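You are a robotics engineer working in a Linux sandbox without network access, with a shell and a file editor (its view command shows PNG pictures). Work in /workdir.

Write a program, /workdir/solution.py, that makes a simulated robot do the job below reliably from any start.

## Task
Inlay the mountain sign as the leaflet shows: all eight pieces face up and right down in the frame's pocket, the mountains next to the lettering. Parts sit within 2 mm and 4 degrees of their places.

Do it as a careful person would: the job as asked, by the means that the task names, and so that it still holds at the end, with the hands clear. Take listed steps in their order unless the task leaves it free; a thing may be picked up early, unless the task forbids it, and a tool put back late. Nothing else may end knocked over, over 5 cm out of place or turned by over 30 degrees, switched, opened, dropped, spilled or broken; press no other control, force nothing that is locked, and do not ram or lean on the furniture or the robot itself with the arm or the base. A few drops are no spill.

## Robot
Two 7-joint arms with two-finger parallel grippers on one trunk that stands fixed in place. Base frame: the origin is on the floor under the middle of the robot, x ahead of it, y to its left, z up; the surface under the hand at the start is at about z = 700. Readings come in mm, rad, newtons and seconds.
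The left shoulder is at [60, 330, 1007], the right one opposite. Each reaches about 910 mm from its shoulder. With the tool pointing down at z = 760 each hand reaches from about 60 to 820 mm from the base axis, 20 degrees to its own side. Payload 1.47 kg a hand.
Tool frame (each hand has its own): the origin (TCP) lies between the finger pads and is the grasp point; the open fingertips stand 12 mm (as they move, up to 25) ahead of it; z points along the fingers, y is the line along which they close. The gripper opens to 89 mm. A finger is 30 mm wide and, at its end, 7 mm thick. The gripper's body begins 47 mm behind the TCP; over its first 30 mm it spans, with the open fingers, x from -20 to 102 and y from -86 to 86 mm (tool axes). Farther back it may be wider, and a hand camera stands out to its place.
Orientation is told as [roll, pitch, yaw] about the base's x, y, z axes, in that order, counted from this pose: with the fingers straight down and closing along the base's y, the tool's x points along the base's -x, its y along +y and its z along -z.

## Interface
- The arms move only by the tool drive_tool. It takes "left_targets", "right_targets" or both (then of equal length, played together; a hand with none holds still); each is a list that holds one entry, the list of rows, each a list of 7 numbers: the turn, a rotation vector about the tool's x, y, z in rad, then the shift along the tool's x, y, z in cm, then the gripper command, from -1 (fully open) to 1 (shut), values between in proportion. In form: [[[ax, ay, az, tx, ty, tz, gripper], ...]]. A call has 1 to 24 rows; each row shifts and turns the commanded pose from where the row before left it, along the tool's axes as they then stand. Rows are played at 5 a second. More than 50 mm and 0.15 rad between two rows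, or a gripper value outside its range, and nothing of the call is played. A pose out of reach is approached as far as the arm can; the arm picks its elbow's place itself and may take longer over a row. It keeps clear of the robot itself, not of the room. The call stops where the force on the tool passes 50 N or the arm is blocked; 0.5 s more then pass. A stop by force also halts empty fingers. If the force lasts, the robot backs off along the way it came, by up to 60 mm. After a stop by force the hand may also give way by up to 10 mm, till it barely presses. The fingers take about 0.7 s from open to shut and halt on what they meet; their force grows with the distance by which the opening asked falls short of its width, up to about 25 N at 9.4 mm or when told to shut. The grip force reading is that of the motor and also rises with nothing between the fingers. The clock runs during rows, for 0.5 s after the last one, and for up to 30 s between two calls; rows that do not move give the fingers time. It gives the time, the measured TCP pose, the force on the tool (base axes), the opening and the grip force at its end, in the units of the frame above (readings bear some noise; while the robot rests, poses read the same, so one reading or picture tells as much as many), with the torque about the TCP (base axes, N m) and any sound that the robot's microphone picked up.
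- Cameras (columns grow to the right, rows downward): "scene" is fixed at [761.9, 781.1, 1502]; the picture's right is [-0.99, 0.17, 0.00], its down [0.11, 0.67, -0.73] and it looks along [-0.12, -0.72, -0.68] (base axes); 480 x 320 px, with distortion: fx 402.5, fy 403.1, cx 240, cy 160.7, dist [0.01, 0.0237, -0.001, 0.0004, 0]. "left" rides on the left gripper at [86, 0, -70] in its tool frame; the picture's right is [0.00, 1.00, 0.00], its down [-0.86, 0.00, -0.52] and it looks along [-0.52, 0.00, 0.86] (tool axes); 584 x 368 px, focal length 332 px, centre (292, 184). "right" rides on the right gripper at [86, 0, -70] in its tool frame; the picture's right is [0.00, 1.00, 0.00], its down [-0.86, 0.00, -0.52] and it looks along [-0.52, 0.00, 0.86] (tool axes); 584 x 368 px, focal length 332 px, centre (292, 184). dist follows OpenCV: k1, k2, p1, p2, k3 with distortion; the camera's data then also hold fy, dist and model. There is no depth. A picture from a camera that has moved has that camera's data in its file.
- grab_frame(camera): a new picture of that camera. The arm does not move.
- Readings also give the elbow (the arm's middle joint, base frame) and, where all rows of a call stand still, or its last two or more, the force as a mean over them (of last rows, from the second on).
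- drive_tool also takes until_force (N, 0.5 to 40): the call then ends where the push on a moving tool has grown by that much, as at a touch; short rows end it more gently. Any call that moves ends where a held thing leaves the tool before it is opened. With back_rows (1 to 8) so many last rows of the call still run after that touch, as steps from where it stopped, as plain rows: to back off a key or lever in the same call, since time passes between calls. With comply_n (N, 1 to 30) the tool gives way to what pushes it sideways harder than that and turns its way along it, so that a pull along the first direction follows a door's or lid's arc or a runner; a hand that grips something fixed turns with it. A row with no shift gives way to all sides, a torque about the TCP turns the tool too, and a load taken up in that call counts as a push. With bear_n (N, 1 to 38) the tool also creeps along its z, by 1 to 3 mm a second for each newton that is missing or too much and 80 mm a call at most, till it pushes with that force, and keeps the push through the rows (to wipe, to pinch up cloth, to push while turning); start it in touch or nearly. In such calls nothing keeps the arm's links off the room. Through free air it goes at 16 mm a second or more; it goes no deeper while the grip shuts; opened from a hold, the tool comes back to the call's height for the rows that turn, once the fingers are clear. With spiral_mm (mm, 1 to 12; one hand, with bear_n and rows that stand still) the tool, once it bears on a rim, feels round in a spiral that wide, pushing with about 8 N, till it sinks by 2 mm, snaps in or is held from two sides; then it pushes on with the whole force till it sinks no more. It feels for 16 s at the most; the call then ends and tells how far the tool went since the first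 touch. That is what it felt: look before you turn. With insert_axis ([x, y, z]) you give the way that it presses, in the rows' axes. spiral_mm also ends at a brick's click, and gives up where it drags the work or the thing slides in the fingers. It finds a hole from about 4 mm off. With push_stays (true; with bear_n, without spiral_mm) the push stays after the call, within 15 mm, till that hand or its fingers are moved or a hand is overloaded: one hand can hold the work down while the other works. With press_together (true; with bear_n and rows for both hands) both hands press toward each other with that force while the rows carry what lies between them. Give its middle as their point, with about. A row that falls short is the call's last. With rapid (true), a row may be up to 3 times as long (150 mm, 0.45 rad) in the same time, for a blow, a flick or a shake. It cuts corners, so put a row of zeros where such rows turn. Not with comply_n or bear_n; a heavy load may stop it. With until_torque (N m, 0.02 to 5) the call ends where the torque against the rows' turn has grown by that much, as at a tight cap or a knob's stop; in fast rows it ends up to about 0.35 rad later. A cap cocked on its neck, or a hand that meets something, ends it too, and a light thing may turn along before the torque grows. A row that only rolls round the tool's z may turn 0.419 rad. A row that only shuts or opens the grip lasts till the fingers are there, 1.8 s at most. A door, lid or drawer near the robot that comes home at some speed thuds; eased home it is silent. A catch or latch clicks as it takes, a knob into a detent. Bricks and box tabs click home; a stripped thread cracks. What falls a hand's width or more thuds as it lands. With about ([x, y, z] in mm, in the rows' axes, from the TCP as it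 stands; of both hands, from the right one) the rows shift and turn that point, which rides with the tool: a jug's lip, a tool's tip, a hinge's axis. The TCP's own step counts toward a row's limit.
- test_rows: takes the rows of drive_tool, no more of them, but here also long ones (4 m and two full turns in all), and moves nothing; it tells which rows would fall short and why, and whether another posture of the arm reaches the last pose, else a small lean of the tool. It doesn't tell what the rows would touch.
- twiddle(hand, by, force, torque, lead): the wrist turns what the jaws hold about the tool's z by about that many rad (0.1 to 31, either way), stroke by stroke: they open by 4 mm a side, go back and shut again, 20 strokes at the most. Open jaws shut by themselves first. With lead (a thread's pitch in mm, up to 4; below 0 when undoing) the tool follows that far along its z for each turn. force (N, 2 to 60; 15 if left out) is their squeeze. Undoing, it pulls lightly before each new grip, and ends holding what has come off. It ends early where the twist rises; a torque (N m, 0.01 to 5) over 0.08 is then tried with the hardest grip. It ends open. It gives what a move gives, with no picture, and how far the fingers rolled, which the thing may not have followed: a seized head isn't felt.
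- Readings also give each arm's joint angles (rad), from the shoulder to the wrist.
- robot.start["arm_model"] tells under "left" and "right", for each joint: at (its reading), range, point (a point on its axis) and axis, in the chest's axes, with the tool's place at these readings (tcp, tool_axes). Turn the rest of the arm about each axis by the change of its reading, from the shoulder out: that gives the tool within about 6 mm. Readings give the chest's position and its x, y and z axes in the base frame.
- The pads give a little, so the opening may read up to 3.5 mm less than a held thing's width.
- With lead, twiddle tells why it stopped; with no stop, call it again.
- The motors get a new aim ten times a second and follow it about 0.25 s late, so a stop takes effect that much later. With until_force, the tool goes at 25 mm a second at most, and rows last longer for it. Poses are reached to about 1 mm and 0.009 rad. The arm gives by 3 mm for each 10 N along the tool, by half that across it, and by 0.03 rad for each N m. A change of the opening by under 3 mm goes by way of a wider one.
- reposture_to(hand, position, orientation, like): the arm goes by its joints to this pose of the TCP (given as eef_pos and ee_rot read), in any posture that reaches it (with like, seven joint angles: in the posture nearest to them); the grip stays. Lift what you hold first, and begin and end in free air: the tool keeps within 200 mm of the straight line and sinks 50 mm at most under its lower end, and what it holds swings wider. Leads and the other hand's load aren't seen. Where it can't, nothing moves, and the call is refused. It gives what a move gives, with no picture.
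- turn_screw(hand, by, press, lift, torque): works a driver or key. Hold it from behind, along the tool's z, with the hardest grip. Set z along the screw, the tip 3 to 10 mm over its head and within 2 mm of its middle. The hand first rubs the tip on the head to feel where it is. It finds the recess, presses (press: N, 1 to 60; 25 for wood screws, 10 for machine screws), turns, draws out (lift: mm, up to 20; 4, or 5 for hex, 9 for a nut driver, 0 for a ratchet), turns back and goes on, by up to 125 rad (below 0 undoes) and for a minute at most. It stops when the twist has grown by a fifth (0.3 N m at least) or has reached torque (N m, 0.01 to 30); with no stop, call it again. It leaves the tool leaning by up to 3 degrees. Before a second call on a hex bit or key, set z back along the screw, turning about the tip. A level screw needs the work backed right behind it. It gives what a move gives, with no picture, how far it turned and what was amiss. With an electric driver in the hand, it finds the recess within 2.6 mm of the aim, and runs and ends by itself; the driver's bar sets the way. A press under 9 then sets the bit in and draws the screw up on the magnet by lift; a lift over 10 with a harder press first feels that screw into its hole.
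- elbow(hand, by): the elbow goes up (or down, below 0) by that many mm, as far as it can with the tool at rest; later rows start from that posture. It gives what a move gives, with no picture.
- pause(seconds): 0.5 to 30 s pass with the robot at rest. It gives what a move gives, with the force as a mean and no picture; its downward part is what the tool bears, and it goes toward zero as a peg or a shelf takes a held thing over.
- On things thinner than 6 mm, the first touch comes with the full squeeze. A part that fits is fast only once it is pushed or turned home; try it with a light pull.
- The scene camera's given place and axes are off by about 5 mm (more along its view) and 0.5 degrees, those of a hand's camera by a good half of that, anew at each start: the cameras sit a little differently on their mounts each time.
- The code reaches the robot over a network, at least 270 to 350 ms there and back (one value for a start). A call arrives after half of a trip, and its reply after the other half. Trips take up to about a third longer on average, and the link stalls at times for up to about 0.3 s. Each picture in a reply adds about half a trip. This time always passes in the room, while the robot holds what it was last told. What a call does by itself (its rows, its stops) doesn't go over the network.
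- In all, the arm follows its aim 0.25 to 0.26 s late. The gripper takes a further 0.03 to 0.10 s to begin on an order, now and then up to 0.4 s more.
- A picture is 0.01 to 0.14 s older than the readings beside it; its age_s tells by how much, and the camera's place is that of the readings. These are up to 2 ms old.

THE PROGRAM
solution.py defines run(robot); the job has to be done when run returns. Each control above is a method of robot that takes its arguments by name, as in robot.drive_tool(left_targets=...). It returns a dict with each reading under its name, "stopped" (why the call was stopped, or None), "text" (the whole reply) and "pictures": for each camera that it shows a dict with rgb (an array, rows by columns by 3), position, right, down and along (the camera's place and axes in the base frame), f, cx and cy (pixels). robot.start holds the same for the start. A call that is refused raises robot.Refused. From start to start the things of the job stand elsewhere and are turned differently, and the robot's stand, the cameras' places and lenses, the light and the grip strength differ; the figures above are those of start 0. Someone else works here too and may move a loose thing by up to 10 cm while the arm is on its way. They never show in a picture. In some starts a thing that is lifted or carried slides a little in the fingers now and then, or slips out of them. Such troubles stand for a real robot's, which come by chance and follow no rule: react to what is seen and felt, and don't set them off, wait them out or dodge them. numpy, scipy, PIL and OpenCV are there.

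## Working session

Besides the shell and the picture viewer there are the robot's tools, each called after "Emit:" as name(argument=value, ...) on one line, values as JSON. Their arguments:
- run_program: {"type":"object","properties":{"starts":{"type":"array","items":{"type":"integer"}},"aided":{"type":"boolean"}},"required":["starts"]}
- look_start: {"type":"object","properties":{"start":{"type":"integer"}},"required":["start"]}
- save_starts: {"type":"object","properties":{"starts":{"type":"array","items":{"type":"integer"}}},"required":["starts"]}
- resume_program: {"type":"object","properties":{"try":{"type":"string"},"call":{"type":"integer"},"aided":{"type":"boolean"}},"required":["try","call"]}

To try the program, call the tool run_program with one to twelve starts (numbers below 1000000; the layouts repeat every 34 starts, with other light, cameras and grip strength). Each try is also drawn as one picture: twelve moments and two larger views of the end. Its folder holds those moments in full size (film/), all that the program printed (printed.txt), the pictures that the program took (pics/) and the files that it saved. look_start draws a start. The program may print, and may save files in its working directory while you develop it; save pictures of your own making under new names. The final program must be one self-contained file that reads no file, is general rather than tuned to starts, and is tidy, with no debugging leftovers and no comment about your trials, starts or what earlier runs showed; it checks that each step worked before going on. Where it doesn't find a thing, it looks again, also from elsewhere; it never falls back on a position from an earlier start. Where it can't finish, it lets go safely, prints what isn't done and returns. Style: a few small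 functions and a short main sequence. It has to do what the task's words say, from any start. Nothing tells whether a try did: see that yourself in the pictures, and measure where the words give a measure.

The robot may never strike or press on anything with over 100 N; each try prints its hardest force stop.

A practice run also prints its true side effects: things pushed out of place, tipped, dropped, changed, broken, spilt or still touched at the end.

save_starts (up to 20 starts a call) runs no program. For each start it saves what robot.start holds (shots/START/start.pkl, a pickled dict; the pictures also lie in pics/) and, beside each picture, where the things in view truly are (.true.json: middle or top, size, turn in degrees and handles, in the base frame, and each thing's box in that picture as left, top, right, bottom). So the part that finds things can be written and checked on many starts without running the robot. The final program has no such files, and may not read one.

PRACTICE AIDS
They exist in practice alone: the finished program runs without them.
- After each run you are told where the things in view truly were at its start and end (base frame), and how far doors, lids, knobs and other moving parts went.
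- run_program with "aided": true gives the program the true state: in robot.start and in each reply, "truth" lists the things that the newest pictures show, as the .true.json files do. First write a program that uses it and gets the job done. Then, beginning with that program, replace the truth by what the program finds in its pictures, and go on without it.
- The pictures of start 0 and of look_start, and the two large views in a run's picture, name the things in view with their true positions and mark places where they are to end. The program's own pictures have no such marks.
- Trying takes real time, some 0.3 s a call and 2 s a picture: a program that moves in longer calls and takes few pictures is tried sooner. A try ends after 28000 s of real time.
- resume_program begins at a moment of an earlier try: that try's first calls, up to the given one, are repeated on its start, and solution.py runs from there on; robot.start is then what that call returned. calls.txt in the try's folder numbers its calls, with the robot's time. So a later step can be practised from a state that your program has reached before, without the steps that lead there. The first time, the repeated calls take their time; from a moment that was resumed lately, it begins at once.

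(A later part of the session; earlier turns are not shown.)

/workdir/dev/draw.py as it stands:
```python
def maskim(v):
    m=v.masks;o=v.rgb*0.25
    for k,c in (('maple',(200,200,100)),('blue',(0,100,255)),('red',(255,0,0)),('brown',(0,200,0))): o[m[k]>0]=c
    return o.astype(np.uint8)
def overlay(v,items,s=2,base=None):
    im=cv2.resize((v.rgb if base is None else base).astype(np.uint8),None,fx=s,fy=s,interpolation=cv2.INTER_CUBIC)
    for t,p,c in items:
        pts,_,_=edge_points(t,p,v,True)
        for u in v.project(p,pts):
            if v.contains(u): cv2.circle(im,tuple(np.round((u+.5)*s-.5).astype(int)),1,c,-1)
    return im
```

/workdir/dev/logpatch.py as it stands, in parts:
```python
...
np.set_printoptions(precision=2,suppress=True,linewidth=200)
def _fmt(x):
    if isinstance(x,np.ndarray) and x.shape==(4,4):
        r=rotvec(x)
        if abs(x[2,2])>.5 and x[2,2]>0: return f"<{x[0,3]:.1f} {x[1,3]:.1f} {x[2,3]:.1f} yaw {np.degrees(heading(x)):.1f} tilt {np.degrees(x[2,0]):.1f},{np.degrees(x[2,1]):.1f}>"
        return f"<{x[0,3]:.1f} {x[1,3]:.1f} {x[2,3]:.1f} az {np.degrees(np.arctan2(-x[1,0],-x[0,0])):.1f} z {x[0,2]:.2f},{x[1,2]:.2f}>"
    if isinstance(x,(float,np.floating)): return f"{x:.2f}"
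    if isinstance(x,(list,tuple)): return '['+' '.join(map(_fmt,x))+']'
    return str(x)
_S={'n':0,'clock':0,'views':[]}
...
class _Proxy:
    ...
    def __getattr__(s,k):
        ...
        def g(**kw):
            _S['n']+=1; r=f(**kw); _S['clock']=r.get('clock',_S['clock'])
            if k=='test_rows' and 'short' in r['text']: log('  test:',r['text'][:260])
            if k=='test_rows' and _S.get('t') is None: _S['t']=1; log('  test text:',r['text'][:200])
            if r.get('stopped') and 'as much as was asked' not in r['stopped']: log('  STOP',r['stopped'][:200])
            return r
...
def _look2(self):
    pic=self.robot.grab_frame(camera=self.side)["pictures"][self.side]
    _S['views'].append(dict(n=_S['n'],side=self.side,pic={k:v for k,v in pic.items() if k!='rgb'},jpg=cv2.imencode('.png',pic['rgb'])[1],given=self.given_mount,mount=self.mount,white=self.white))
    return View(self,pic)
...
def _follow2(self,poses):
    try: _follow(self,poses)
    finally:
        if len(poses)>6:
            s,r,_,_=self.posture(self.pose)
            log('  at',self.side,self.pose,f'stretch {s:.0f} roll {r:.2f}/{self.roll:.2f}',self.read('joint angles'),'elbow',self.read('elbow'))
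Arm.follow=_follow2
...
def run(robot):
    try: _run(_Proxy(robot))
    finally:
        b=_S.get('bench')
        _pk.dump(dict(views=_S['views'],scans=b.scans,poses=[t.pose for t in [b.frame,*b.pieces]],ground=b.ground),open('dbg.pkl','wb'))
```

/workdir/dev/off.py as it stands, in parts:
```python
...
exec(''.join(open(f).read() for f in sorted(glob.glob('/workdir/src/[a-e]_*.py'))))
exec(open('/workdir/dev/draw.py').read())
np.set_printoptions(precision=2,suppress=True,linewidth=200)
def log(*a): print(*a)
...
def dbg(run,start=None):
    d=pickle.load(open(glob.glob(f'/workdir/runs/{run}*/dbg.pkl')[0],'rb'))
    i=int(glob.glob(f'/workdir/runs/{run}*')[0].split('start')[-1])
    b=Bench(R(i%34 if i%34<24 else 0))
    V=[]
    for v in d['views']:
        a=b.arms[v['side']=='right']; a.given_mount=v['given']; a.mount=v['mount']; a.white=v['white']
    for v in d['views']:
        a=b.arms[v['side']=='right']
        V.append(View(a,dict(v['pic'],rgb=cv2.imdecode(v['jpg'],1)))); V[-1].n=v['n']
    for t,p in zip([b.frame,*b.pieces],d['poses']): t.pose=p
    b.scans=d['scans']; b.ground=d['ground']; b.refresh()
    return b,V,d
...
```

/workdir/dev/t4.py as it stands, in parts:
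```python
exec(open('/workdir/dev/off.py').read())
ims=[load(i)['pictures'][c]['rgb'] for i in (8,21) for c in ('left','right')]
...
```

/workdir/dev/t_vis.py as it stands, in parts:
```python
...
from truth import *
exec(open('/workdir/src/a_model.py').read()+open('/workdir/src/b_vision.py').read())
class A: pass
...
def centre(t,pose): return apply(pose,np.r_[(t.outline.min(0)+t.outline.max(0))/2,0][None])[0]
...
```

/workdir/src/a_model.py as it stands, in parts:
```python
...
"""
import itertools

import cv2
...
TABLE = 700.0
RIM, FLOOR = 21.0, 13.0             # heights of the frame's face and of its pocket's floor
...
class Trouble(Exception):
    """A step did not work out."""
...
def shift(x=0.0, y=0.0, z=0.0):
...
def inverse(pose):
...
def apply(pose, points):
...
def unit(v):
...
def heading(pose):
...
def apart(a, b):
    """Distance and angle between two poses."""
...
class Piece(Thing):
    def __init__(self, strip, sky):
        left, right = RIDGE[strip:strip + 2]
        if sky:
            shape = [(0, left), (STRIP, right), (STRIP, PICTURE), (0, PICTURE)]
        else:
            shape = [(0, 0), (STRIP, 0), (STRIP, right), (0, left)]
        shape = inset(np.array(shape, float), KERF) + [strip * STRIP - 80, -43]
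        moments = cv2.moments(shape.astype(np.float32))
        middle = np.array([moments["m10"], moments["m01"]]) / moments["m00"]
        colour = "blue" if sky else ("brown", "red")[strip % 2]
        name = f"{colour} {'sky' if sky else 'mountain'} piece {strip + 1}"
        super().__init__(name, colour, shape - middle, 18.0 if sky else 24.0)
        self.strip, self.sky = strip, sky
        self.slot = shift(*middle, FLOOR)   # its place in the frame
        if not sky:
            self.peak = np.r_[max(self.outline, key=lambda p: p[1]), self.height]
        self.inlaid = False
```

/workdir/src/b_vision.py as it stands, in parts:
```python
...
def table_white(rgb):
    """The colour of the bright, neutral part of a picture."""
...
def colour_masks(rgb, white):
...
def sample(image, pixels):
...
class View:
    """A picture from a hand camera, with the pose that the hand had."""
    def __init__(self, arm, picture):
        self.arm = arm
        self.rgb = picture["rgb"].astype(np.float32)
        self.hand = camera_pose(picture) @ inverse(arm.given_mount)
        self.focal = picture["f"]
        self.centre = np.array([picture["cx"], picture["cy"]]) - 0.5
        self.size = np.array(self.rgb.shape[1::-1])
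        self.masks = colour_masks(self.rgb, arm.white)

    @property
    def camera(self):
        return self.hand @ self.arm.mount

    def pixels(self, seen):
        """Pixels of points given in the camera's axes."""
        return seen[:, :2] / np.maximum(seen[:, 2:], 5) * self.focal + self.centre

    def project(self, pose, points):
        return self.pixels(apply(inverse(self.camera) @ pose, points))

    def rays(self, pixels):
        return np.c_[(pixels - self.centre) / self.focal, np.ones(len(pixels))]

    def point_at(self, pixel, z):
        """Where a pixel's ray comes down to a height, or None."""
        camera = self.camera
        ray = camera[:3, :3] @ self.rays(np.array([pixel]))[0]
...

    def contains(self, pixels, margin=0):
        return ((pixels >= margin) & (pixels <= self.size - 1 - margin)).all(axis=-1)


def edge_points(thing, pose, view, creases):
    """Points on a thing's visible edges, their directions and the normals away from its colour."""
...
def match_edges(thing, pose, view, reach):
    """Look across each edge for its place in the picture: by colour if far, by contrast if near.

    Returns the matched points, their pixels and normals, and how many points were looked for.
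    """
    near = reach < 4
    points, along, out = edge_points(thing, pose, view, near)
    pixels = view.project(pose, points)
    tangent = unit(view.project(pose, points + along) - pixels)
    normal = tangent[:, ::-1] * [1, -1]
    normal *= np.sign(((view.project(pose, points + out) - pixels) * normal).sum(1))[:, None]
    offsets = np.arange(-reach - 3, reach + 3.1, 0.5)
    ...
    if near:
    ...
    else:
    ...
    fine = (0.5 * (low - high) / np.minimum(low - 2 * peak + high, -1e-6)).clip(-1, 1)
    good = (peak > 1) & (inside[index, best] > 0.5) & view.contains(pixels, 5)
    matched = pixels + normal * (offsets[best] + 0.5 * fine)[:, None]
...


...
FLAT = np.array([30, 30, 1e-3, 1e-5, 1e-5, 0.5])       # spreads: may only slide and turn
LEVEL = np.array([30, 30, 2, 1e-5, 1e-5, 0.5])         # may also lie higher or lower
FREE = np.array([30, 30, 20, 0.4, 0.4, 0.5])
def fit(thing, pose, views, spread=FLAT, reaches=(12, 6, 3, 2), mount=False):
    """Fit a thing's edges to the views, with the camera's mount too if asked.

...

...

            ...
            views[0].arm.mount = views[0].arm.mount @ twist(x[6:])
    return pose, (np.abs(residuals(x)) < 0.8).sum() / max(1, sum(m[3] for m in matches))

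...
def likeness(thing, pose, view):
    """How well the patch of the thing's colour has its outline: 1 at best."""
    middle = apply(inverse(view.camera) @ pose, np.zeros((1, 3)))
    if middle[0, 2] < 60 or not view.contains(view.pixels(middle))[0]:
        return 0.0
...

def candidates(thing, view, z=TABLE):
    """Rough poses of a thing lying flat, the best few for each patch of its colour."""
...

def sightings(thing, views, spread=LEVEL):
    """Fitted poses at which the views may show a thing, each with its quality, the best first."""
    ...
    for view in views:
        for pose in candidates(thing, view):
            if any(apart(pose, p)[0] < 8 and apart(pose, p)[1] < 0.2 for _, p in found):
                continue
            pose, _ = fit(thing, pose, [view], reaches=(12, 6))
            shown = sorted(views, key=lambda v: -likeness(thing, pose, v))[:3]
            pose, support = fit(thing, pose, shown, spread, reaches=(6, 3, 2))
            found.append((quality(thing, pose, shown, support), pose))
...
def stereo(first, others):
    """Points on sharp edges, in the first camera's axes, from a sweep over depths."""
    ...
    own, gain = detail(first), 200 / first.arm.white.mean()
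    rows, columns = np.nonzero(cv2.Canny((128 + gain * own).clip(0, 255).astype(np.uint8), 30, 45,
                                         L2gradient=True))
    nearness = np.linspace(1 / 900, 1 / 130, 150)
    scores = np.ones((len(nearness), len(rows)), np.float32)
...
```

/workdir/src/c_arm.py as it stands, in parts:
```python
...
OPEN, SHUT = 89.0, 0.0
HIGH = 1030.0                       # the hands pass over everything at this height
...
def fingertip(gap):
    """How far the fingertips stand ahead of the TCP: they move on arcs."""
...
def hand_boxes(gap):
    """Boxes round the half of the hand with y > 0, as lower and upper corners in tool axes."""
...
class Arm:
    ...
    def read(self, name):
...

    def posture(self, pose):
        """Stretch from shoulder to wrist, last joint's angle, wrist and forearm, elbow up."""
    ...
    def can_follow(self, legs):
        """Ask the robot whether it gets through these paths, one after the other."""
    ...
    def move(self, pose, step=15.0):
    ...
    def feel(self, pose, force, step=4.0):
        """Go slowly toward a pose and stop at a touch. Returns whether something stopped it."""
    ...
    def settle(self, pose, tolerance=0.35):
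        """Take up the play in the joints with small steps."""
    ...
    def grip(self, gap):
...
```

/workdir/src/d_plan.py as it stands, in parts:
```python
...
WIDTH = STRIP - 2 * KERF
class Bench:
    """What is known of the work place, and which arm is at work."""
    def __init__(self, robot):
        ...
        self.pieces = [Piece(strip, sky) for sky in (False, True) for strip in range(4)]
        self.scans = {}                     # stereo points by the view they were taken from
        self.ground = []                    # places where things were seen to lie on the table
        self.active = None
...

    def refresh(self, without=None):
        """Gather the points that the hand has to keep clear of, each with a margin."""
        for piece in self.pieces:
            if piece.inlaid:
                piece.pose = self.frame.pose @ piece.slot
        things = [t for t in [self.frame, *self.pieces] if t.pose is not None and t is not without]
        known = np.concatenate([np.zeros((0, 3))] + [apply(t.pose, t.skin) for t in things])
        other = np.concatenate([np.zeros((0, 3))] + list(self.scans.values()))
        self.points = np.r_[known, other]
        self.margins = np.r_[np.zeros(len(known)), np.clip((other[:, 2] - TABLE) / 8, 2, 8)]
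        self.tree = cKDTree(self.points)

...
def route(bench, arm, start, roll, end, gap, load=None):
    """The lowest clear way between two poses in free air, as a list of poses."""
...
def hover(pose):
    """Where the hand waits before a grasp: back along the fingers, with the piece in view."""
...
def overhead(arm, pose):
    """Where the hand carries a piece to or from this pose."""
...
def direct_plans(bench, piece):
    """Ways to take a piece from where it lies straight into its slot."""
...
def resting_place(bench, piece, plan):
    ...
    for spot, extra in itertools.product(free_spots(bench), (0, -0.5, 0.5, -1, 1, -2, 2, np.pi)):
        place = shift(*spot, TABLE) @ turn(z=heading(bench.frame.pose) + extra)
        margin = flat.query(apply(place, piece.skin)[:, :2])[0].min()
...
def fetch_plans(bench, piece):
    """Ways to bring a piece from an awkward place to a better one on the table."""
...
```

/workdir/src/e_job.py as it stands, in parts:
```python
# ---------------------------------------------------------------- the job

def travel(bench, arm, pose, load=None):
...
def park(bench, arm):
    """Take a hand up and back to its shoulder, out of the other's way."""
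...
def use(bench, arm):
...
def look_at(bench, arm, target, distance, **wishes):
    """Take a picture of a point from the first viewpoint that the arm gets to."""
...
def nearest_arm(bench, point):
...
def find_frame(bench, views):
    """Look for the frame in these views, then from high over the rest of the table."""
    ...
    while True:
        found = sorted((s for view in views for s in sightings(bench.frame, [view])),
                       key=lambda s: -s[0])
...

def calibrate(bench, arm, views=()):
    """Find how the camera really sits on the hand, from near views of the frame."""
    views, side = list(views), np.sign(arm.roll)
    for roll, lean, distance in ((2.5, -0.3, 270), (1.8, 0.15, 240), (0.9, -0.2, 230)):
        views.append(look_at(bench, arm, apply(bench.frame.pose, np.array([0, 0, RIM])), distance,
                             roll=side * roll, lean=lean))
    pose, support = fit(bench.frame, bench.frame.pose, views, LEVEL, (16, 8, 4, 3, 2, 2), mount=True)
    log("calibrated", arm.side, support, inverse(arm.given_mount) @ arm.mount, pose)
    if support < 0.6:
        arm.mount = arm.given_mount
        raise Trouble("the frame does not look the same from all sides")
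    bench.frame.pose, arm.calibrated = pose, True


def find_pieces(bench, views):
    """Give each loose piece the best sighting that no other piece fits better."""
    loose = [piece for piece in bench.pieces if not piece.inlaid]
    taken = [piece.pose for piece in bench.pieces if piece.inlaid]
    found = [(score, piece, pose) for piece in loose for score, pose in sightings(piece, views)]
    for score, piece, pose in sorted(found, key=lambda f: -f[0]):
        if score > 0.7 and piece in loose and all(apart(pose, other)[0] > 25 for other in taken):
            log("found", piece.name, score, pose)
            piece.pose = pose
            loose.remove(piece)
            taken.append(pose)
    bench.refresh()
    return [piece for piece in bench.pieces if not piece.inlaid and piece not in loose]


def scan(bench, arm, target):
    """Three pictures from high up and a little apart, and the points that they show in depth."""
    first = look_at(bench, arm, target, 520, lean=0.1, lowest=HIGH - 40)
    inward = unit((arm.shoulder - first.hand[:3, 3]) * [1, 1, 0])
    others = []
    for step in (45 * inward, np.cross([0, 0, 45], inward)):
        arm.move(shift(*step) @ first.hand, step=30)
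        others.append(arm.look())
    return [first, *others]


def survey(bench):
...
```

View /workdir/dev/a.png

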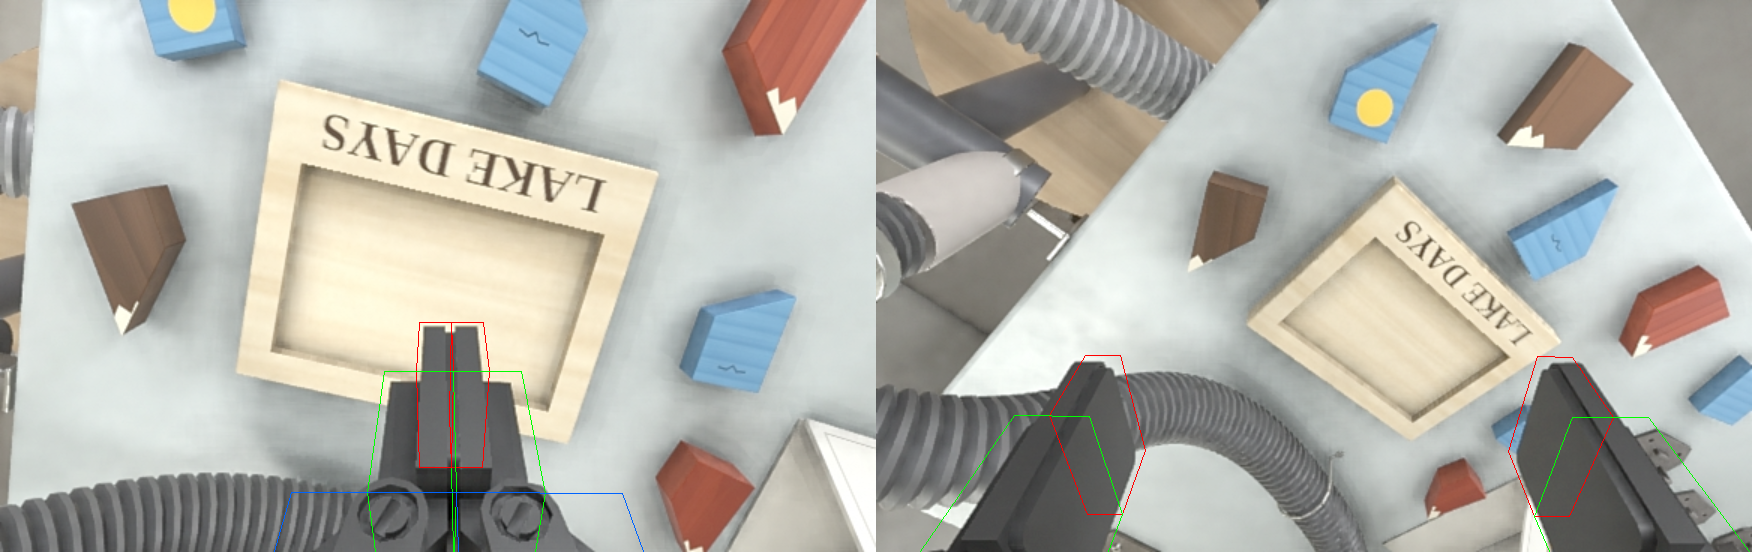

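```bash
cd /workdir; python3 - <<'E'
import re
s=open('src/a_model.py').read()
s=s.replace("import itertools\n","import copy\nimport itertools\n")
s=s.replace("""        self.inlaid = False
""","""        self.grasp = None                   # the tool's pose in its axes while it is held
        self.inlaid = False
""")
open('src/a_model.py','w').write(s)

s=open('src/b_vision.py').read()
s=s.replace("""        self.masks = colour_masks(self.rgb, arm.white)
""","""        self.masks = colour_masks(self.rgb, arm.white)
        self.hidden = np.zeros(self.rgb.shape[:2], np.uint8)
        for box, side in itertools.product(hand_boxes(arm.read("finger_gap"))[:3], (1, -1)):
            self.hide(self.hand, np.array(list(itertools.product(*box.T))) * [1, side, 1], 1)

    def hide(self, pose, corners, margin):
        hull = cv2.convexHull(np.round(self.project(pose, corners)).astype(np.int32))
        cv2.fillConvexPoly(self.hidden, hull, 1)
        cv2.polylines(self.hidden, [hull], True, 1, 2 * margin)

    def behind(self, things):
        \"\"\"The same view without the parts that these things cover.\"\"\"
        view = copy.copy(self)
        view.hidden = self.hidden.copy()
        for thing in things:
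            view.hide(thing.pose, thing.corners, 4)
        return view
""")
s=s.replace("""    def contains(self, pixels, margin=0):
        return ((pixels >= margin) & (pixels <= self.size - 1 - margin)).all(axis=-1)
""","""    def shows(self, pixels, margin=0):
        inside = ((pixels >= margin) & (pixels <= self.size - 1 - margin)).all(axis=-1)
        return inside & (sample(self.hidden, pixels) == 0)
""")
s=s.replace("""    points, along, out = edge_points(thing, pose, view, near)
    pixels""","""    points, along, out = edge_points(thing, pose, view, near)
    shown = view.shows(view.project(pose, points), 5)
    points, along, out = points[shown], along[shown], out[shown]
    pixels""")
s=s.replace(" & (inside[index, best] > 0.5) & view.contains(pixels, 5)"," & (inside[index, best] > 0.5)")
s=s.replace("not view.contains(view.pixels(middle))[0]","np.abs(view.pixels(middle) - view.centre).max() > view.centre[0]")
s=s.replace("max(1, sum(m[3] for m in matches))","max(12, sum(m[3] for m in matches))")
s=s.replace("def candidates(thing, view, z=TABLE):","def candidates(thing, view, z):")
s=s.replace("def sightings(thing, views, spread=LEVEL):","def sightings(thing, views, z, spread=LEVEL):").replace("candidates(thing, view):\n            if any","candidates(thing, view, z):\n            if any")
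s=s.replace("""    rows, columns = np.nonzero(cv2.Canny((128 + gain * own).clip(0, 255).astype(np.uint8), 30, 45,
                                         L2gradient=True))
""","""    edges = cv2.Canny((128 + gain * own).clip(0, 255).astype(np.uint8), 30, 45, L2gradient=True)
    rows, columns = np.nonzero(edges * (1 - cv2.dilate(first.hidden, np.ones((21, 21), np.uint8))))
""")
open('src/b_vision.py','w').write(s)

s=open('src/c_arm.py').read()
s=s.replace("""    def posture(self, pose):""","""    @property
    def holding(self):
        return self.gap == SHUT and self.read("finger_gap") > 10

    def posture(self, pose):""")
open('src/c_arm.py','w').write(s)

s=open('src/d_plan.py').read()
s=s.replace("""        self.scans = {}                     # stereo points by the view they were taken from
""","""        self.others = np.zeros((0, 3))      # points on everything else that stands up
""")
s=s.replace("""        for piece in self.pieces:
            if piece.inlaid:
                piece.pose = self.frame.pose @ piece.slot
""","""        for piece in self.inlaid:
            piece.pose = self.frame.pose @ piece.slot
""")
s=s.replace("""    def refresh(self""","""    @property
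    def inlaid(self):
        return [piece for piece in self.pieces if piece.inlaid]

    @property
    def level(self):
        \"\"\"The table's height.\"\"\"
        return TABLE if self.frame.pose is None else self.frame.pose[2, 3]

    def refresh(self""")
s=s.replace("""        other = np.concatenate([np.zeros((0, 3))] + list(self.scans.values()))
        self.points = np.r_[known, other]
        self.margins = np.r_[np.zeros(len(known)), np.clip((other[:, 2] - TABLE) / 8, 2, 8)]
""","""        self.points = np.r_[known, self.others]
        self.margins = np.r_[np.zeros(len(known)), np.clip((self.others[:, 2] - TABLE) / 8, 2, 8)]
""")
s=s.replace("shift(*spot, TABLE) @ turn","shift(*spot, bench.level) @ turn")
open('src/d_plan.py','w').write(s)

s=open('src/e_job.py').read()
s=s.replace("# ---------------------------------------------------------------- the job","# ---------------------------------------------------------------- looking round")
s=s.replace("sightings(bench.frame, [view]))","sightings(bench.frame, [view], bench.level))")
a=s.index("def calibrate(")
s=s[:a]+'''def calibrate(bench, arm, views=()):
    """Find how the camera really sits on the hand, from near views of the frame."""
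    near, side = [], np.sign(arm.roll)
    arm.gap = SHUT
    for roll, lean, distance in ((2.5, -0.3, 270), (1.8, 0.15, 240), (0.9, -0.2, 230)):
        near.append(look_at(bench, arm, apply(bench.frame.pose, np.array([0, 0, RIM])), distance,
                            roll=side * roll, lean=lean))
    pose, support = fit(bench.frame, bench.frame.pose,
                        [view.behind(bench.inlaid) for view in [*views, *near]],
                        LEVEL, (16, 8, 4, 3, 2, 2), mount=True)
    log("calibrated", arm.side, support, inverse(arm.given_mount) @ arm.mount, pose)
    if support < 0.6:
        arm.mount = arm.given_mount
        raise Trouble("the frame does not look the same from all sides")
    bench.frame.pose, arm.calibrated = pose, True
    return near


def find_pieces(bench, views):
    """Give each loose piece the best sighting that no other piece fits better."""
    loose = [piece for piece in bench.pieces if not piece.inlaid]
    taken = [piece.pose for piece in bench.inlaid]
    found = [(score, piece, pose) for piece in loose
             for score, pose in sightings(piece, views, bench.level, FLAT)]
    for piece in loose:
        piece.pose = None
    for score, piece, pose in sorted(found, key=lambda f: -f[0]):
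        if score > 0.68 and piece.pose is None and all(apart(pose, p)[0] > 25 for p in taken):
            log("found", piece.name, score, pose)
            piece.pose = pose
            taken.append(pose)


def scan(bench, arm, target, lean, gap):
    """Three pictures from high up and a little apart, to be seen in depth."""
    arm.gap = gap
    first = look_at(bench, arm, target, 520, roll=2.5 * np.sign(arm.roll), lean=lean,
                    lowest=HIGH - 40)
    inward = unit((arm.shoulder - first.hand[:3, 3]) * [1, 1, 0])
    back = unit(inward - (inward @ first.camera[:3, 2]) * first.camera[:3, 2])
    others = []
    for step in (back * np.sign(back[2]), np.cross(first.camera[:3, 2], back)):
        arm.move(shift(*45 * step) @ first.hand, step=30)
        others.append(arm.look())
    return [first, *others]


def note_obstacles(bench, stations, clouds):
    """Keep the stereo points that stand over the table and belong to neither frame nor piece."""
    points = np.concatenate([apply(s[0].camera, cloud) for s, cloud in zip(stations, clouds)])
    points = points[points[:, 2] > TABLE + 10]
    points = points[np.unique(np.round(points / 5), axis=0, return_index=True)[1]]
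    bench.refresh()
    things = [t for t in [bench.frame, *bench.pieces] if t.pose is not None]
    own = cKDTree(np.concatenate([apply(t.pose, t.skin) for t in things]))
    bench.others = points[own.query(points)[0] > 15]
    bench.refresh()


def survey(bench):
    """Find the frame, the pieces and whatever else stands near them."""
    middle = bench.frame.pose[:3, 3]
    ahead = unit(middle * [1, 1, 0])
    aside, beyond = np.cross([0, 0, 150], ahead), 120 * ahead + [0, 0, 100]
    arm = nearest_arm(bench, middle)
    use(bench, arm)
    stations = [scan(bench, arm, middle + offset, lean, gap) for offset, lean, gap in (
        (beyond + aside, 0.5, OPEN), (beyond - aside, 0.5, OPEN), (-aside, 0.1, SHUT), (aside, 0.1, SHUT))]
    views = [view for station in stations[2:] for view in station]
    arm.white = table_white(np.concatenate([view.rgb for view in views]))
    clouds = [stereo(station[0], station[1:]) for station in stations]
    find_frame(bench, views[::3])
    note_obstacles(bench, stations, clouds)
    near = calibrate(bench, arm, views)
    find_pieces(bench, [station[0] for station in stations] + near)
    bench.ground += [t.pose[:2, 3] for t in [bench.frame, *bench.pieces] if t.pose is not None]
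    note_obstacles(bench, stations, clouds)


'''
open('src/e_job.py','w').write(s)
E
cat > src/f_work.py <<'E'
# ---------------------------------------------------------------- handling the pieces

# Offsets from each piece's slot along the frame's x and y: where it comes down beside its
# neighbours, where it enters the pocket after easing them aside, and where it is let go.
WAYS_IN = {False: [((1.5, 1.5), (1.5, 1.5), (-0.6, -0.7)),
                   ((2.5, 2.0), (2.0, 2.0), (-0.8, -0.7)),
                   ((2.5, 2.0), (2.0, 2.0), (-1.0, -0.7)),
                   ((3.0, 2.5), (-0.6, 2.0), (-0.2, -0.7))],
           True: [((-3.0, 1.5), (0.8, -0.6), (0.0, 0.0)),
                  ((2.5, 4.5), (0.3, -0.8), (0.0, 0.0)),
                  ((2.5, 4.5), (0.0, -0.8), (0.0, 0.0)),
                  ((3.5, 1.5), (-0.6, -0.6), (0.0, 0.0))]}
TOUCH = 4.0


def track(thing, pose, view, spread, least=0.6):
    """The pose of a thing that is where it is expected, or nearly so."""
    for reaches in ((6, 3, 2), (24, 12, 6, 3, 2)):
        found, support = fit(thing, pose, [view], spread, reaches)
        log("  track", thing.name, support, inverse(pose) @ found)
        if support > least:
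            return found
    raise Trouble(f"the {thing.name} is not where it was")


def choose_plan(bench, piece):
    """The best plan for which the robot itself says that it gets through the poses."""
    bench.refresh(without=piece)
    for plan in itertools.chain(direct_plans(bench, piece)[:6], fetch_plans(bench, piece)):
        arm = plan.arm
        use(bench, arm)
        if not arm.calibrated:
            calibrate(bench, arm)
            bench.refresh(without=piece)
        take = piece.pose @ plan.grasp
        leave = (bench.frame.pose @ piece.slot if plan.goal is None else plan.goal) @ plan.grasp
        come = route(bench, arm, arm.pose, arm.roll, hover(take), plan.gap)
        carry = route(bench, arm, overhead(arm, take), arm.posture(take)[1], overhead(arm, leave),
                      plan.width, apply(inverse(plan.grasp), piece.corners))
        log("plan", piece.name, arm.side, plan.cost, plan.gap, plan.grasp, plan.goal)
        if arm.can_follow([come, [take], [overhead(arm, take), *carry], [leave]]):
            return plan
    raise Trouble(f"no way to get hold of the {piece.name}")


def watch(arm, piece):
    """See how a piece sits in the fingers. Returns the view."""
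    if not arm.holding:
        raise Trouble(f"the {piece.name} is not in the fingers")
    view = arm.look()
    piece.pose = track(piece, view.hand @ inverse(piece.grasp), view, FREE)
    piece.grasp = inverse(piece.pose) @ view.hand
    return view


def pick(bench, piece, plan):
    arm = plan.arm
    arm.gap = plan.gap
    travel(bench, arm, hover(piece.pose @ plan.grasp))
    piece.pose = track(piece, piece.pose, arm.look(), FLAT, 0.7)
    pose = piece.pose @ plan.grasp
    arm.move(pose @ shift(z=-35))
    if arm.feel(pose, TOUCH):
        raise Trouble(f"the fingers met something beside the {piece.name}")
    arm.settle(pose, 0.5)
    piece.grasp = inverse(piece.pose) @ arm.pose
    arm.grip(SHUT)
    log("gripped", arm.read("finger_gap"), plan.width, inverse(plan.grasp) @ piece.grasp, arm.read("wrist_force"))
    if not -5 < arm.read("finger_gap") - plan.width < 3:
        arm.grip(plan.gap)
        raise Trouble(f"the fingers missed the {piece.name}")
    arm.move(overhead(arm, arm.pose), step=12)
    watch(arm, piece)


def carry(bench, arm, piece, place):
    travel(bench, arm, overhead(arm, place @ piece.grasp), apply(inverse(piece.grasp), piece.corners))


def lay(bench, arm, piece, place, gap):
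    """Set a held piece down on the table and let go of it."""
    carry(bench, arm, piece, place)
    watch(arm, piece)
    arm.move(shift(z=28) @ place @ piece.grasp)
    arm.feel(shift(z=5) @ place @ piece.grasp, TOUCH)
    arm.feel(shift(z=-3) @ place @ piece.grasp, TOUCH, step=1.0)
    log("laid", inverse(place) @ arm.pose @ inverse(piece.grasp))
    piece.pose = place
    arm.grip(gap)
    arm.move(hover(arm.pose))


def insert(bench, arm, piece):
    """Start a held piece into its slot and let go of it there."""
    def hand(offset, height):
        return bench.frame.pose @ shift(*offset, RIM - FLOOR + height) @ piece.slot @ piece.grasp

    def look():
        view = watch(arm, piece).behind([piece, *bench.inlaid])
        bench.frame.pose = track(bench.frame, bench.frame.pose, view, LEVEL)
        bench.refresh(without=piece)

    beside, aim, rest = WAYS_IN[piece.sky][piece.strip]
    carry(bench, arm, piece, bench.frame.pose @ piece.slot)
    for _ in range(4):
        look()
        arm.move(hand(beside, 20))
        arm.settle(hand(beside, 20), 0.7)
        if not arm.feel(hand(beside, 3), TOUCH, step=3.0):
            look()
            arm.feel(hand(aim, 2.5), 2 * TOUCH, step=1.5)
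            arm.settle(hand(aim, 2))
            log("aimed", inverse(hand(aim, 0) @ inverse(piece.grasp)) @ arm.pose @ inverse(piece.grasp), arm.read("wrist_force"))
            arm.feel(hand(aim, -3.5), TOUCH, step=1.0)
        height = arm.pose[2, 3] - hand(aim, 0)[2, 3]
        log("entered", inverse(hand(aim, 0) @ inverse(piece.grasp)) @ arm.pose @ inverse(piece.grasp), arm.read("wrist_force"), arm.reading["stopped"])
        if height < -1.5:
            arm.feel(hand(rest, height), TOUCH, step=1.0)
            return arm.grip(WIDTH + 7)
        arm.move(shift(z=22 - height) @ arm.pose)
    raise Trouble(f"the {piece.name} does not go into its slot")


def press(bench, arm, piece):
    """Push a piece right down with the shut fingertips, and feel that it is down."""
    face = bench.frame.pose @ piece.slot @ shift(0, 4 * piece.sky, piece.height)
    pose = arm.pose
    tips = apply(pose, np.array([(x, 0, fingertip(SHUT)) for x in (-15, 15)]))
    pose = shift(*face[:3, 3] - [*tips.mean(0)[:2], tips[:, 2].min()]) @ pose
    arm.move(shift(z=pose[2, 3] + 16 - arm.pose[2, 3]) @ arm.pose)
    arm.gap = SHUT
    arm.move(shift(z=16) @ pose)
    arm.feel(shift(z=-4) @ pose, 1.5 * TOUCH, step=2.0)
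    height = arm.pose[2, 3] - pose[2, 3]
    log("pressed", height, arm.read("wrist_force"), arm.reading["stopped"])
    arm.move(overhead(arm, arm.pose))
    if abs(height) > 1.8:
        raise Trouble(f"the {piece.name} is not right down")
    piece.inlaid = True


def advance(bench, piece):
    """Inlay a piece, or first bring it to a place from where that can be done."""
    if piece.pose is None:
        raise Trouble(f"the {piece.name} is not in sight")
    plan = choose_plan(bench, piece)
    origin = piece.pose
    try:
        pick(bench, piece, plan)
        if plan.goal is None:
            insert(bench, plan.arm, piece)
            press(bench, plan.arm, piece)
        else:
            lay(bench, plan.arm, piece, plan.goal, plan.gap)
    except Trouble as trouble:
        log("TROUBLE", trouble)
        plan.arm.move(overhead(plan.arm, plan.arm.pose))
        if plan.arm.holding:
            lay(bench, plan.arm, piece, origin, plan.gap)
        raise
    finally:
        bench.refresh()


def run(robot):
    bench = Bench(robot)
    find_frame(bench, [View(arm, robot.start["pictures"][arm.side]) for arm in bench.arms])
    troubles, surveyed = 0, False
    while troubles < 3 and len(bench.inlaid) < len(bench.pieces):
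        try:
            if not surveyed:
                survey(bench)
                surveyed = True
            advance(bench, next(piece for piece in bench.pieces if not piece.inlaid))
        except Trouble as trouble:
            print(f"Looking again: {trouble}.")
            troubles, surveyed = troubles + 1, False
    park(bench, bench.active)
    for piece in bench.pieces:
        if not piece.inlaid:
            print(f"Not done: the {piece.name} is not inlaid.")
E
sed -i 's/scans=b.scans/others=b.others/; s/white=self.white))/white=self.white,gap=self.read("finger_gap")))/' dev/logpatch.py
sed -i 's/^def _fmt(x):/def _fmt(x):\n    if isinstance(x,str): return x[:70]/' dev/logpatch.py
python3 - <<'E'
s=open('/workdir/dev/logpatch.py').read()
s=s.replace("""            log('  at',self.side,self.pose,f'stretch {s:.0f} roll {r:.2f}/{self.roll:.2f}',self.read('joint angles'),'elbow',self.read('elbow'))""","""            log('  at',self.side,self.pose,f'stretch {s:.0f} roll {r:.2f}/{self.roll:.2f}')""")
s=s.replace("log('  test:',r['text'][:260])","print('  test:',r['text'][:300])").replace("log('  STOP',r['stopped'][:200])","print('  STOP',r['stopped'][:200])")
s=s.replace("            if k=='test_rows' and _S.get('t') is None: _S['t']=1; log('  test text:',r['text'][:200])\n","")
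open('/workdir/dev/logpatch.py','w').write(s)
s=open('/workdir/dev/off.py').read()
s=s.replace("b.scans=d['scans']","b.others=d.get('others',np.zeros((0,3)))").replace("[a-e]_","[a-f]_")
s=s.replace("        V.append(View(","        a.reading=dict(a.reading); a.reading[a.side+'_finger_gap']=v.get('gap',0)\n        V.append(View(")
open('/workdir/dev/off.py','w').write(s)
s=open('/workdir/dev/draw.py').read().replace('v.contains(u)','v.shows(u[None])[0]')
open('/workdir/dev/draw.py','w').write(s)
E
cat > build.sh <<'E'
#!/bin/sh
cd /workdir; cat src/[a-f]_*.py dev/logpatch.py > solution.py; python3 -m pyflakes solution.py 2>/dev/null; python3 -c "import ast;ast.parse(open('/workdir/solution.py').read())"
E
chmod +x build.sh; ./build.sh
cat > dev/t3.py <<'E'
exec(open('/workdir/dev/off.py').read())
b,V,d=dbg('007')
arm=b.arms[1]
pose,s=fit(b.frame,b.frame.pose,V,LEVEL,(16,8,4,3,2,2),mount=True);print(s,pose[:3,3],heading(pose))
t=time.time();find_pieces(b,[V[0],V[3]]+V[6:]);print(time.time()-t)
t=time.time();C=[stereo(V[k],V[k+1:k+3]) for k in (0,3)];print(time.time()-t)
note_obstacles(b,[V[:3],V[3:6]],C)
for piece in b.pieces:
    t=time.time(); b.refresh(without=piece)
    d=direct_plans(b,piece)
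    print(piece.name,len(d),[(p.arm.side,round(p.cost,2),p.gap,p.grasp[1,2].round(2),p.grasp[1,0].round(2)) for p in d[:1]],round(time.time()-t,1))
    if not d:
        p=next(fetch_plans(b,piece),None)
        print('   fetch',p and (p.arm.side,p.cost,p.gap,p.grasp[:3,2],p.goal[:2,3]),time.time()-t)
E
python3 dev/t3.py | grep -v '^ \['|cut -c1-150
```

```text
0.9492988133764833 [ 645.7  -112.37  701.14] -2.322097934746627
found brown mountain piece 1 0.8648220116183871 [[  -0.31    0.95   -0.    549.34]
found blue sky piece 4 0.8304163878614252 [[ -0.83   0.56   0.   562.89]
found blue sky piece 3 0.8249807571753478 [[ -0.67   0.74  -0.   766.27]
found blue sky piece 1 0.8108855783939362 [[  -0.33    0.94    0.    463.01]
found red mountain piece 2 0.7993234579573201 [[ -0.81   0.59  -0.   627.22]
found red mountain piece 4 0.7463037817327827 [[ -0.84   0.55  -0.   848.63]
found blue sky piece 2 0.7357788880666096 [[ -0.41   0.91   0.   720.98]
found brown mountain piece 3 0.6985834407376813 [[ -0.51   0.86   0.   470.14]
7.016603708267212
1.574944257736206
brown mountain piece 1 9 [('right', np.float64(0.7), 57.7, np.float64(0.0), np.float64(-1.0))] 0.1
red mountain piece 2 5 [('right', np.float64(0.7), 57.7, np.float64(0.0), np.float64(-1.0))] 0.0
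brown mountain piece 3 21 [('right', np.float64(0.7), 57.7, np.float64(0.0), np.float64(-1.0))] 0.1
red mountain piece 4 0 [] 0.0
   fetch ('right', np.float64(3.321510014465868), np.float64(66.69557482063162), array([-0.53,  0.47, -0.71]), array([716.21, 100.06])) 0.202290058135
blue sky piece 1 6 [('right', np.float64(1.62), 57.7, np.float64(0.14), np.float64(-0.99))] 0.0
blue sky piece 2 0 [] 0.0
   fetch ('left', np.float64(0.3), np.float64(57.69999999999933), array([ 0.,  0., -1.]), array([584.21,  52.06])) 0.6829714775085449
blue sky piece 3 0 [] 0.0
   fetch ('left', np.float64(1.1726646259971647), np.float64(57.69999999999897), array([ 0.  ,  0.42, -0.91]), array([ 512.21, -187.94])) 0.6315615177
blue sky piece 4 13 [('right', np.float64(0.7), 57.7, np.float64(0.0), np.float64(-1.0))] 0.1
```

```bash
cd /workdir; python3 - <<'E'
s=open('src/b_vision.py').read()
s=s.replace("""            shown = sorted(views, key=lambda v: -likeness(thing, pose, v))[:3]
""","""            scores = np.array([likeness(thing, pose, v) for v in views])
            shown = [v for v, score in zip(views, scores) if score > scores.max() - 0.12]
""")
open('src/b_vision.py','w').write(s)
E
python3 dev/t3.py | grep found|cut -c1-50; ./build.sh
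```

```text
found blue sky piece 2 0.8745016654332478 [[ -0.41
found brown mountain piece 1 0.8427017562034476 [[
found blue sky piece 3 0.8376395144477123 [[ -0.67
found red mountain piece 2 0.8341127932071686 [[ -
found blue sky piece 4 0.8304163878614252 [[ -0.83
found blue sky piece 1 0.8108855783939362 [[  -0.3
found brown mountain piece 3 0.8025555842452579 [[
found red mountain piece 4 0.7707953166078638 [[ -
```

Emit:
run_program(starts=[0])

```text
start 0: the program ran to its end; ended at 389 s after 219 calls; force stops 0; side effects: none; picture: runs/008_start0/film.png
truly, at the start (base frame, mm): maple sign frame middle [589.0, -118.0, 710.0], turned -121.0 degrees; brown mountain piece middle [486.0, -264.0, 712.0], turned 119.0 degrees; blue sky piece middle [370.0, -93.0, 709.0], turned -105.0 degrees; red mountain piece middle [585.0, 115.0, 712.0], turned -136.0 degrees; blue sky piece middle [648.0, 180.0, 709.0], turned -112.0 degrees; brown mountain piece middle [425.0, -29.0, 712.0], turned -149.0 degrees; blue sky piece middle [654.0, 36.0, 709.0], turned -126.0 degrees; red mountain piece middle [782.0, -72.0, 712.0], turned -137.0 degrees; blue sky piece middle [490.0, 20.0, 709.0], turned -143.0 degrees; cast cap lifter middle [745.0, 147.0, 711.0], turned -121.0 degrees
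truly, at the end (base frame, mm): maple sign frame middle [589.0, -118.0, 710.0], turned -121.0 degrees; brown mountain piece middle [616.0, -64.0, 725.0], turned -121.0 degrees; blue sky piece middle [315.0, -103.0, 709.0], turned -100.0 degrees; red mountain piece middle [594.0, -99.0, 725.0], turned -121.0 degrees; blue sky piece middle [648.0, 180.0, 709.0], turned -112.0 degrees; brown mountain piece middle [570.0, -132.0, 725.0], turned -120.0 degrees; blue sky piece middle [654.0, 36.0, 709.0], turned -126.0 degrees; red mountain piece middle [782.0, -72.0, 712.0], turned -137.0 degrees; blue sky piece middle [490.0, 20.0, 709.0], turned -143.0 degrees
z 14.9 z 0.46,0.12> stretch 334 roll -2.55/-2.99
[166 275s]   at right <408.5 -26.3 1054.7 az 14.8 z 0.10,0.03> stretch 464 roll -2.65/-2.74
[171 280s] frame [0.93 0.90 0.84 0.00 0.00 0.00]
[173 289s]   at right <586.6 -117.4 889.1 az -30.1 z -0.26,0.14> stretch 559 roll -2.39/-2.23
[179 297s]   at right <592.8 -115.1 849.8 az -119.9 z 0.10,0.17> stretch 469 roll -0.84/-0.74
[180 297s] calibrated right 0.93 <-1.1 -0.1 -1.9 yaw -0.1 tilt -0.1,0.0> <588.0 -118.3 700.7 yaw -120.5 tilt 0.0,-0.0>
[180 297s] found blue sky piece 2 0.93 <651.3 175.8 700.7 yaw -111.4 tilt -0.0,-0.0>
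[180 297s] found blue sky piece 3 0.88 <657.5 35.1 700.7 yaw -126.5 tilt -0.0,0.0>
[180 297s] found blue sky piece 4 0.86 <492.0 11.7 700.7 yaw -143.2 tilt -0.0,-0.0>
[180 297s] found red mountain piece 4 0.84 <778.3 -64.8 700.7 yaw -137.5 tilt 0.0,0.0>
[180 297s] found brown mountain piece 3 0.75 <563.7 -129.8 700.7 yaw 59.2 tilt 0.0,0.0>
Looking again: no way to get hold of the brown mountain piece 3.
[182 319s]   at right <409.4 -80.8 1042.1 az 14.6 z 0.46,0.12> stretch 337 roll -2.56/-2.71
[203 345s]   at right <407.6 -25.4 1054.6 az 15.0 z 0.10,0.02> stretch 464 roll -2.65/-2.69
[208 350s] frame [0.94 0.91 0.84 0.00 0.00 0.00]
[210 358s]   at right <587.5 -116.8 888.1 az -29.9 z -0.26,0.15> stretch 559 roll -2.40/-2.35
[216 366s]   at right <592.2 -115.2 849.9 az -120.1 z 0.10,0.17> stretch 469 roll -0.83/-0.86
[217 366s] calibrated right 0.93 <-1.0 0.3 -2.8 yaw -0.0 tilt -0.0,-0.0> <588.0 -118.5 701.5 yaw -120.5 tilt 0.0,-0.0>
[217 366s] found blue sky piece 2 0.91 <651.3 175.8 701.5 yaw -111.7 tilt -0.0,-0.0>
[217 366s] found blue sky piece 4 0.90 <491.9 11.6 701.5 yaw -143.2 tilt -0.0,-0.0>
[217 366s] found blue sky piece 3 0.86 <657.4 34.9 701.5 yaw -126.6 tilt -0.0,0.0>
[217 366s] found red mountain piece 4 0.85 <778.3 -65.2 701.5 yaw -138.1 tilt 0.0,0.0>
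[217 366s] found brown mountain piece 3 0.74 <564.1 -130.0 701.5 yaw 59.6 tilt -0.0,-0.0>
Looking again: no way to get hold of the brown mountain piece 3.
[218 385s]   at right <591.2 -114.4 1030.2 az -120.0 z 0.10,0.17> stretch 527 roll -0.75/-0.76
[219 388s]   at right <299.6 -346.7 1038.6 az -130.2 z 0.00,-0.00> stretch 322 roll -0.94/-0.76
Not done: the brown mountain piece 3 is not inlaid.
Not done: the red mountain piece 4 is not inlaid.
Not done: the blue sky piece 1 is not inlaid.
Not done: the blue sky piece 2 is not inlaid.
Not done: the blue sky piece 3 is not inlaid.
Not done: the blue sky piece 4 is not inlaid.
```

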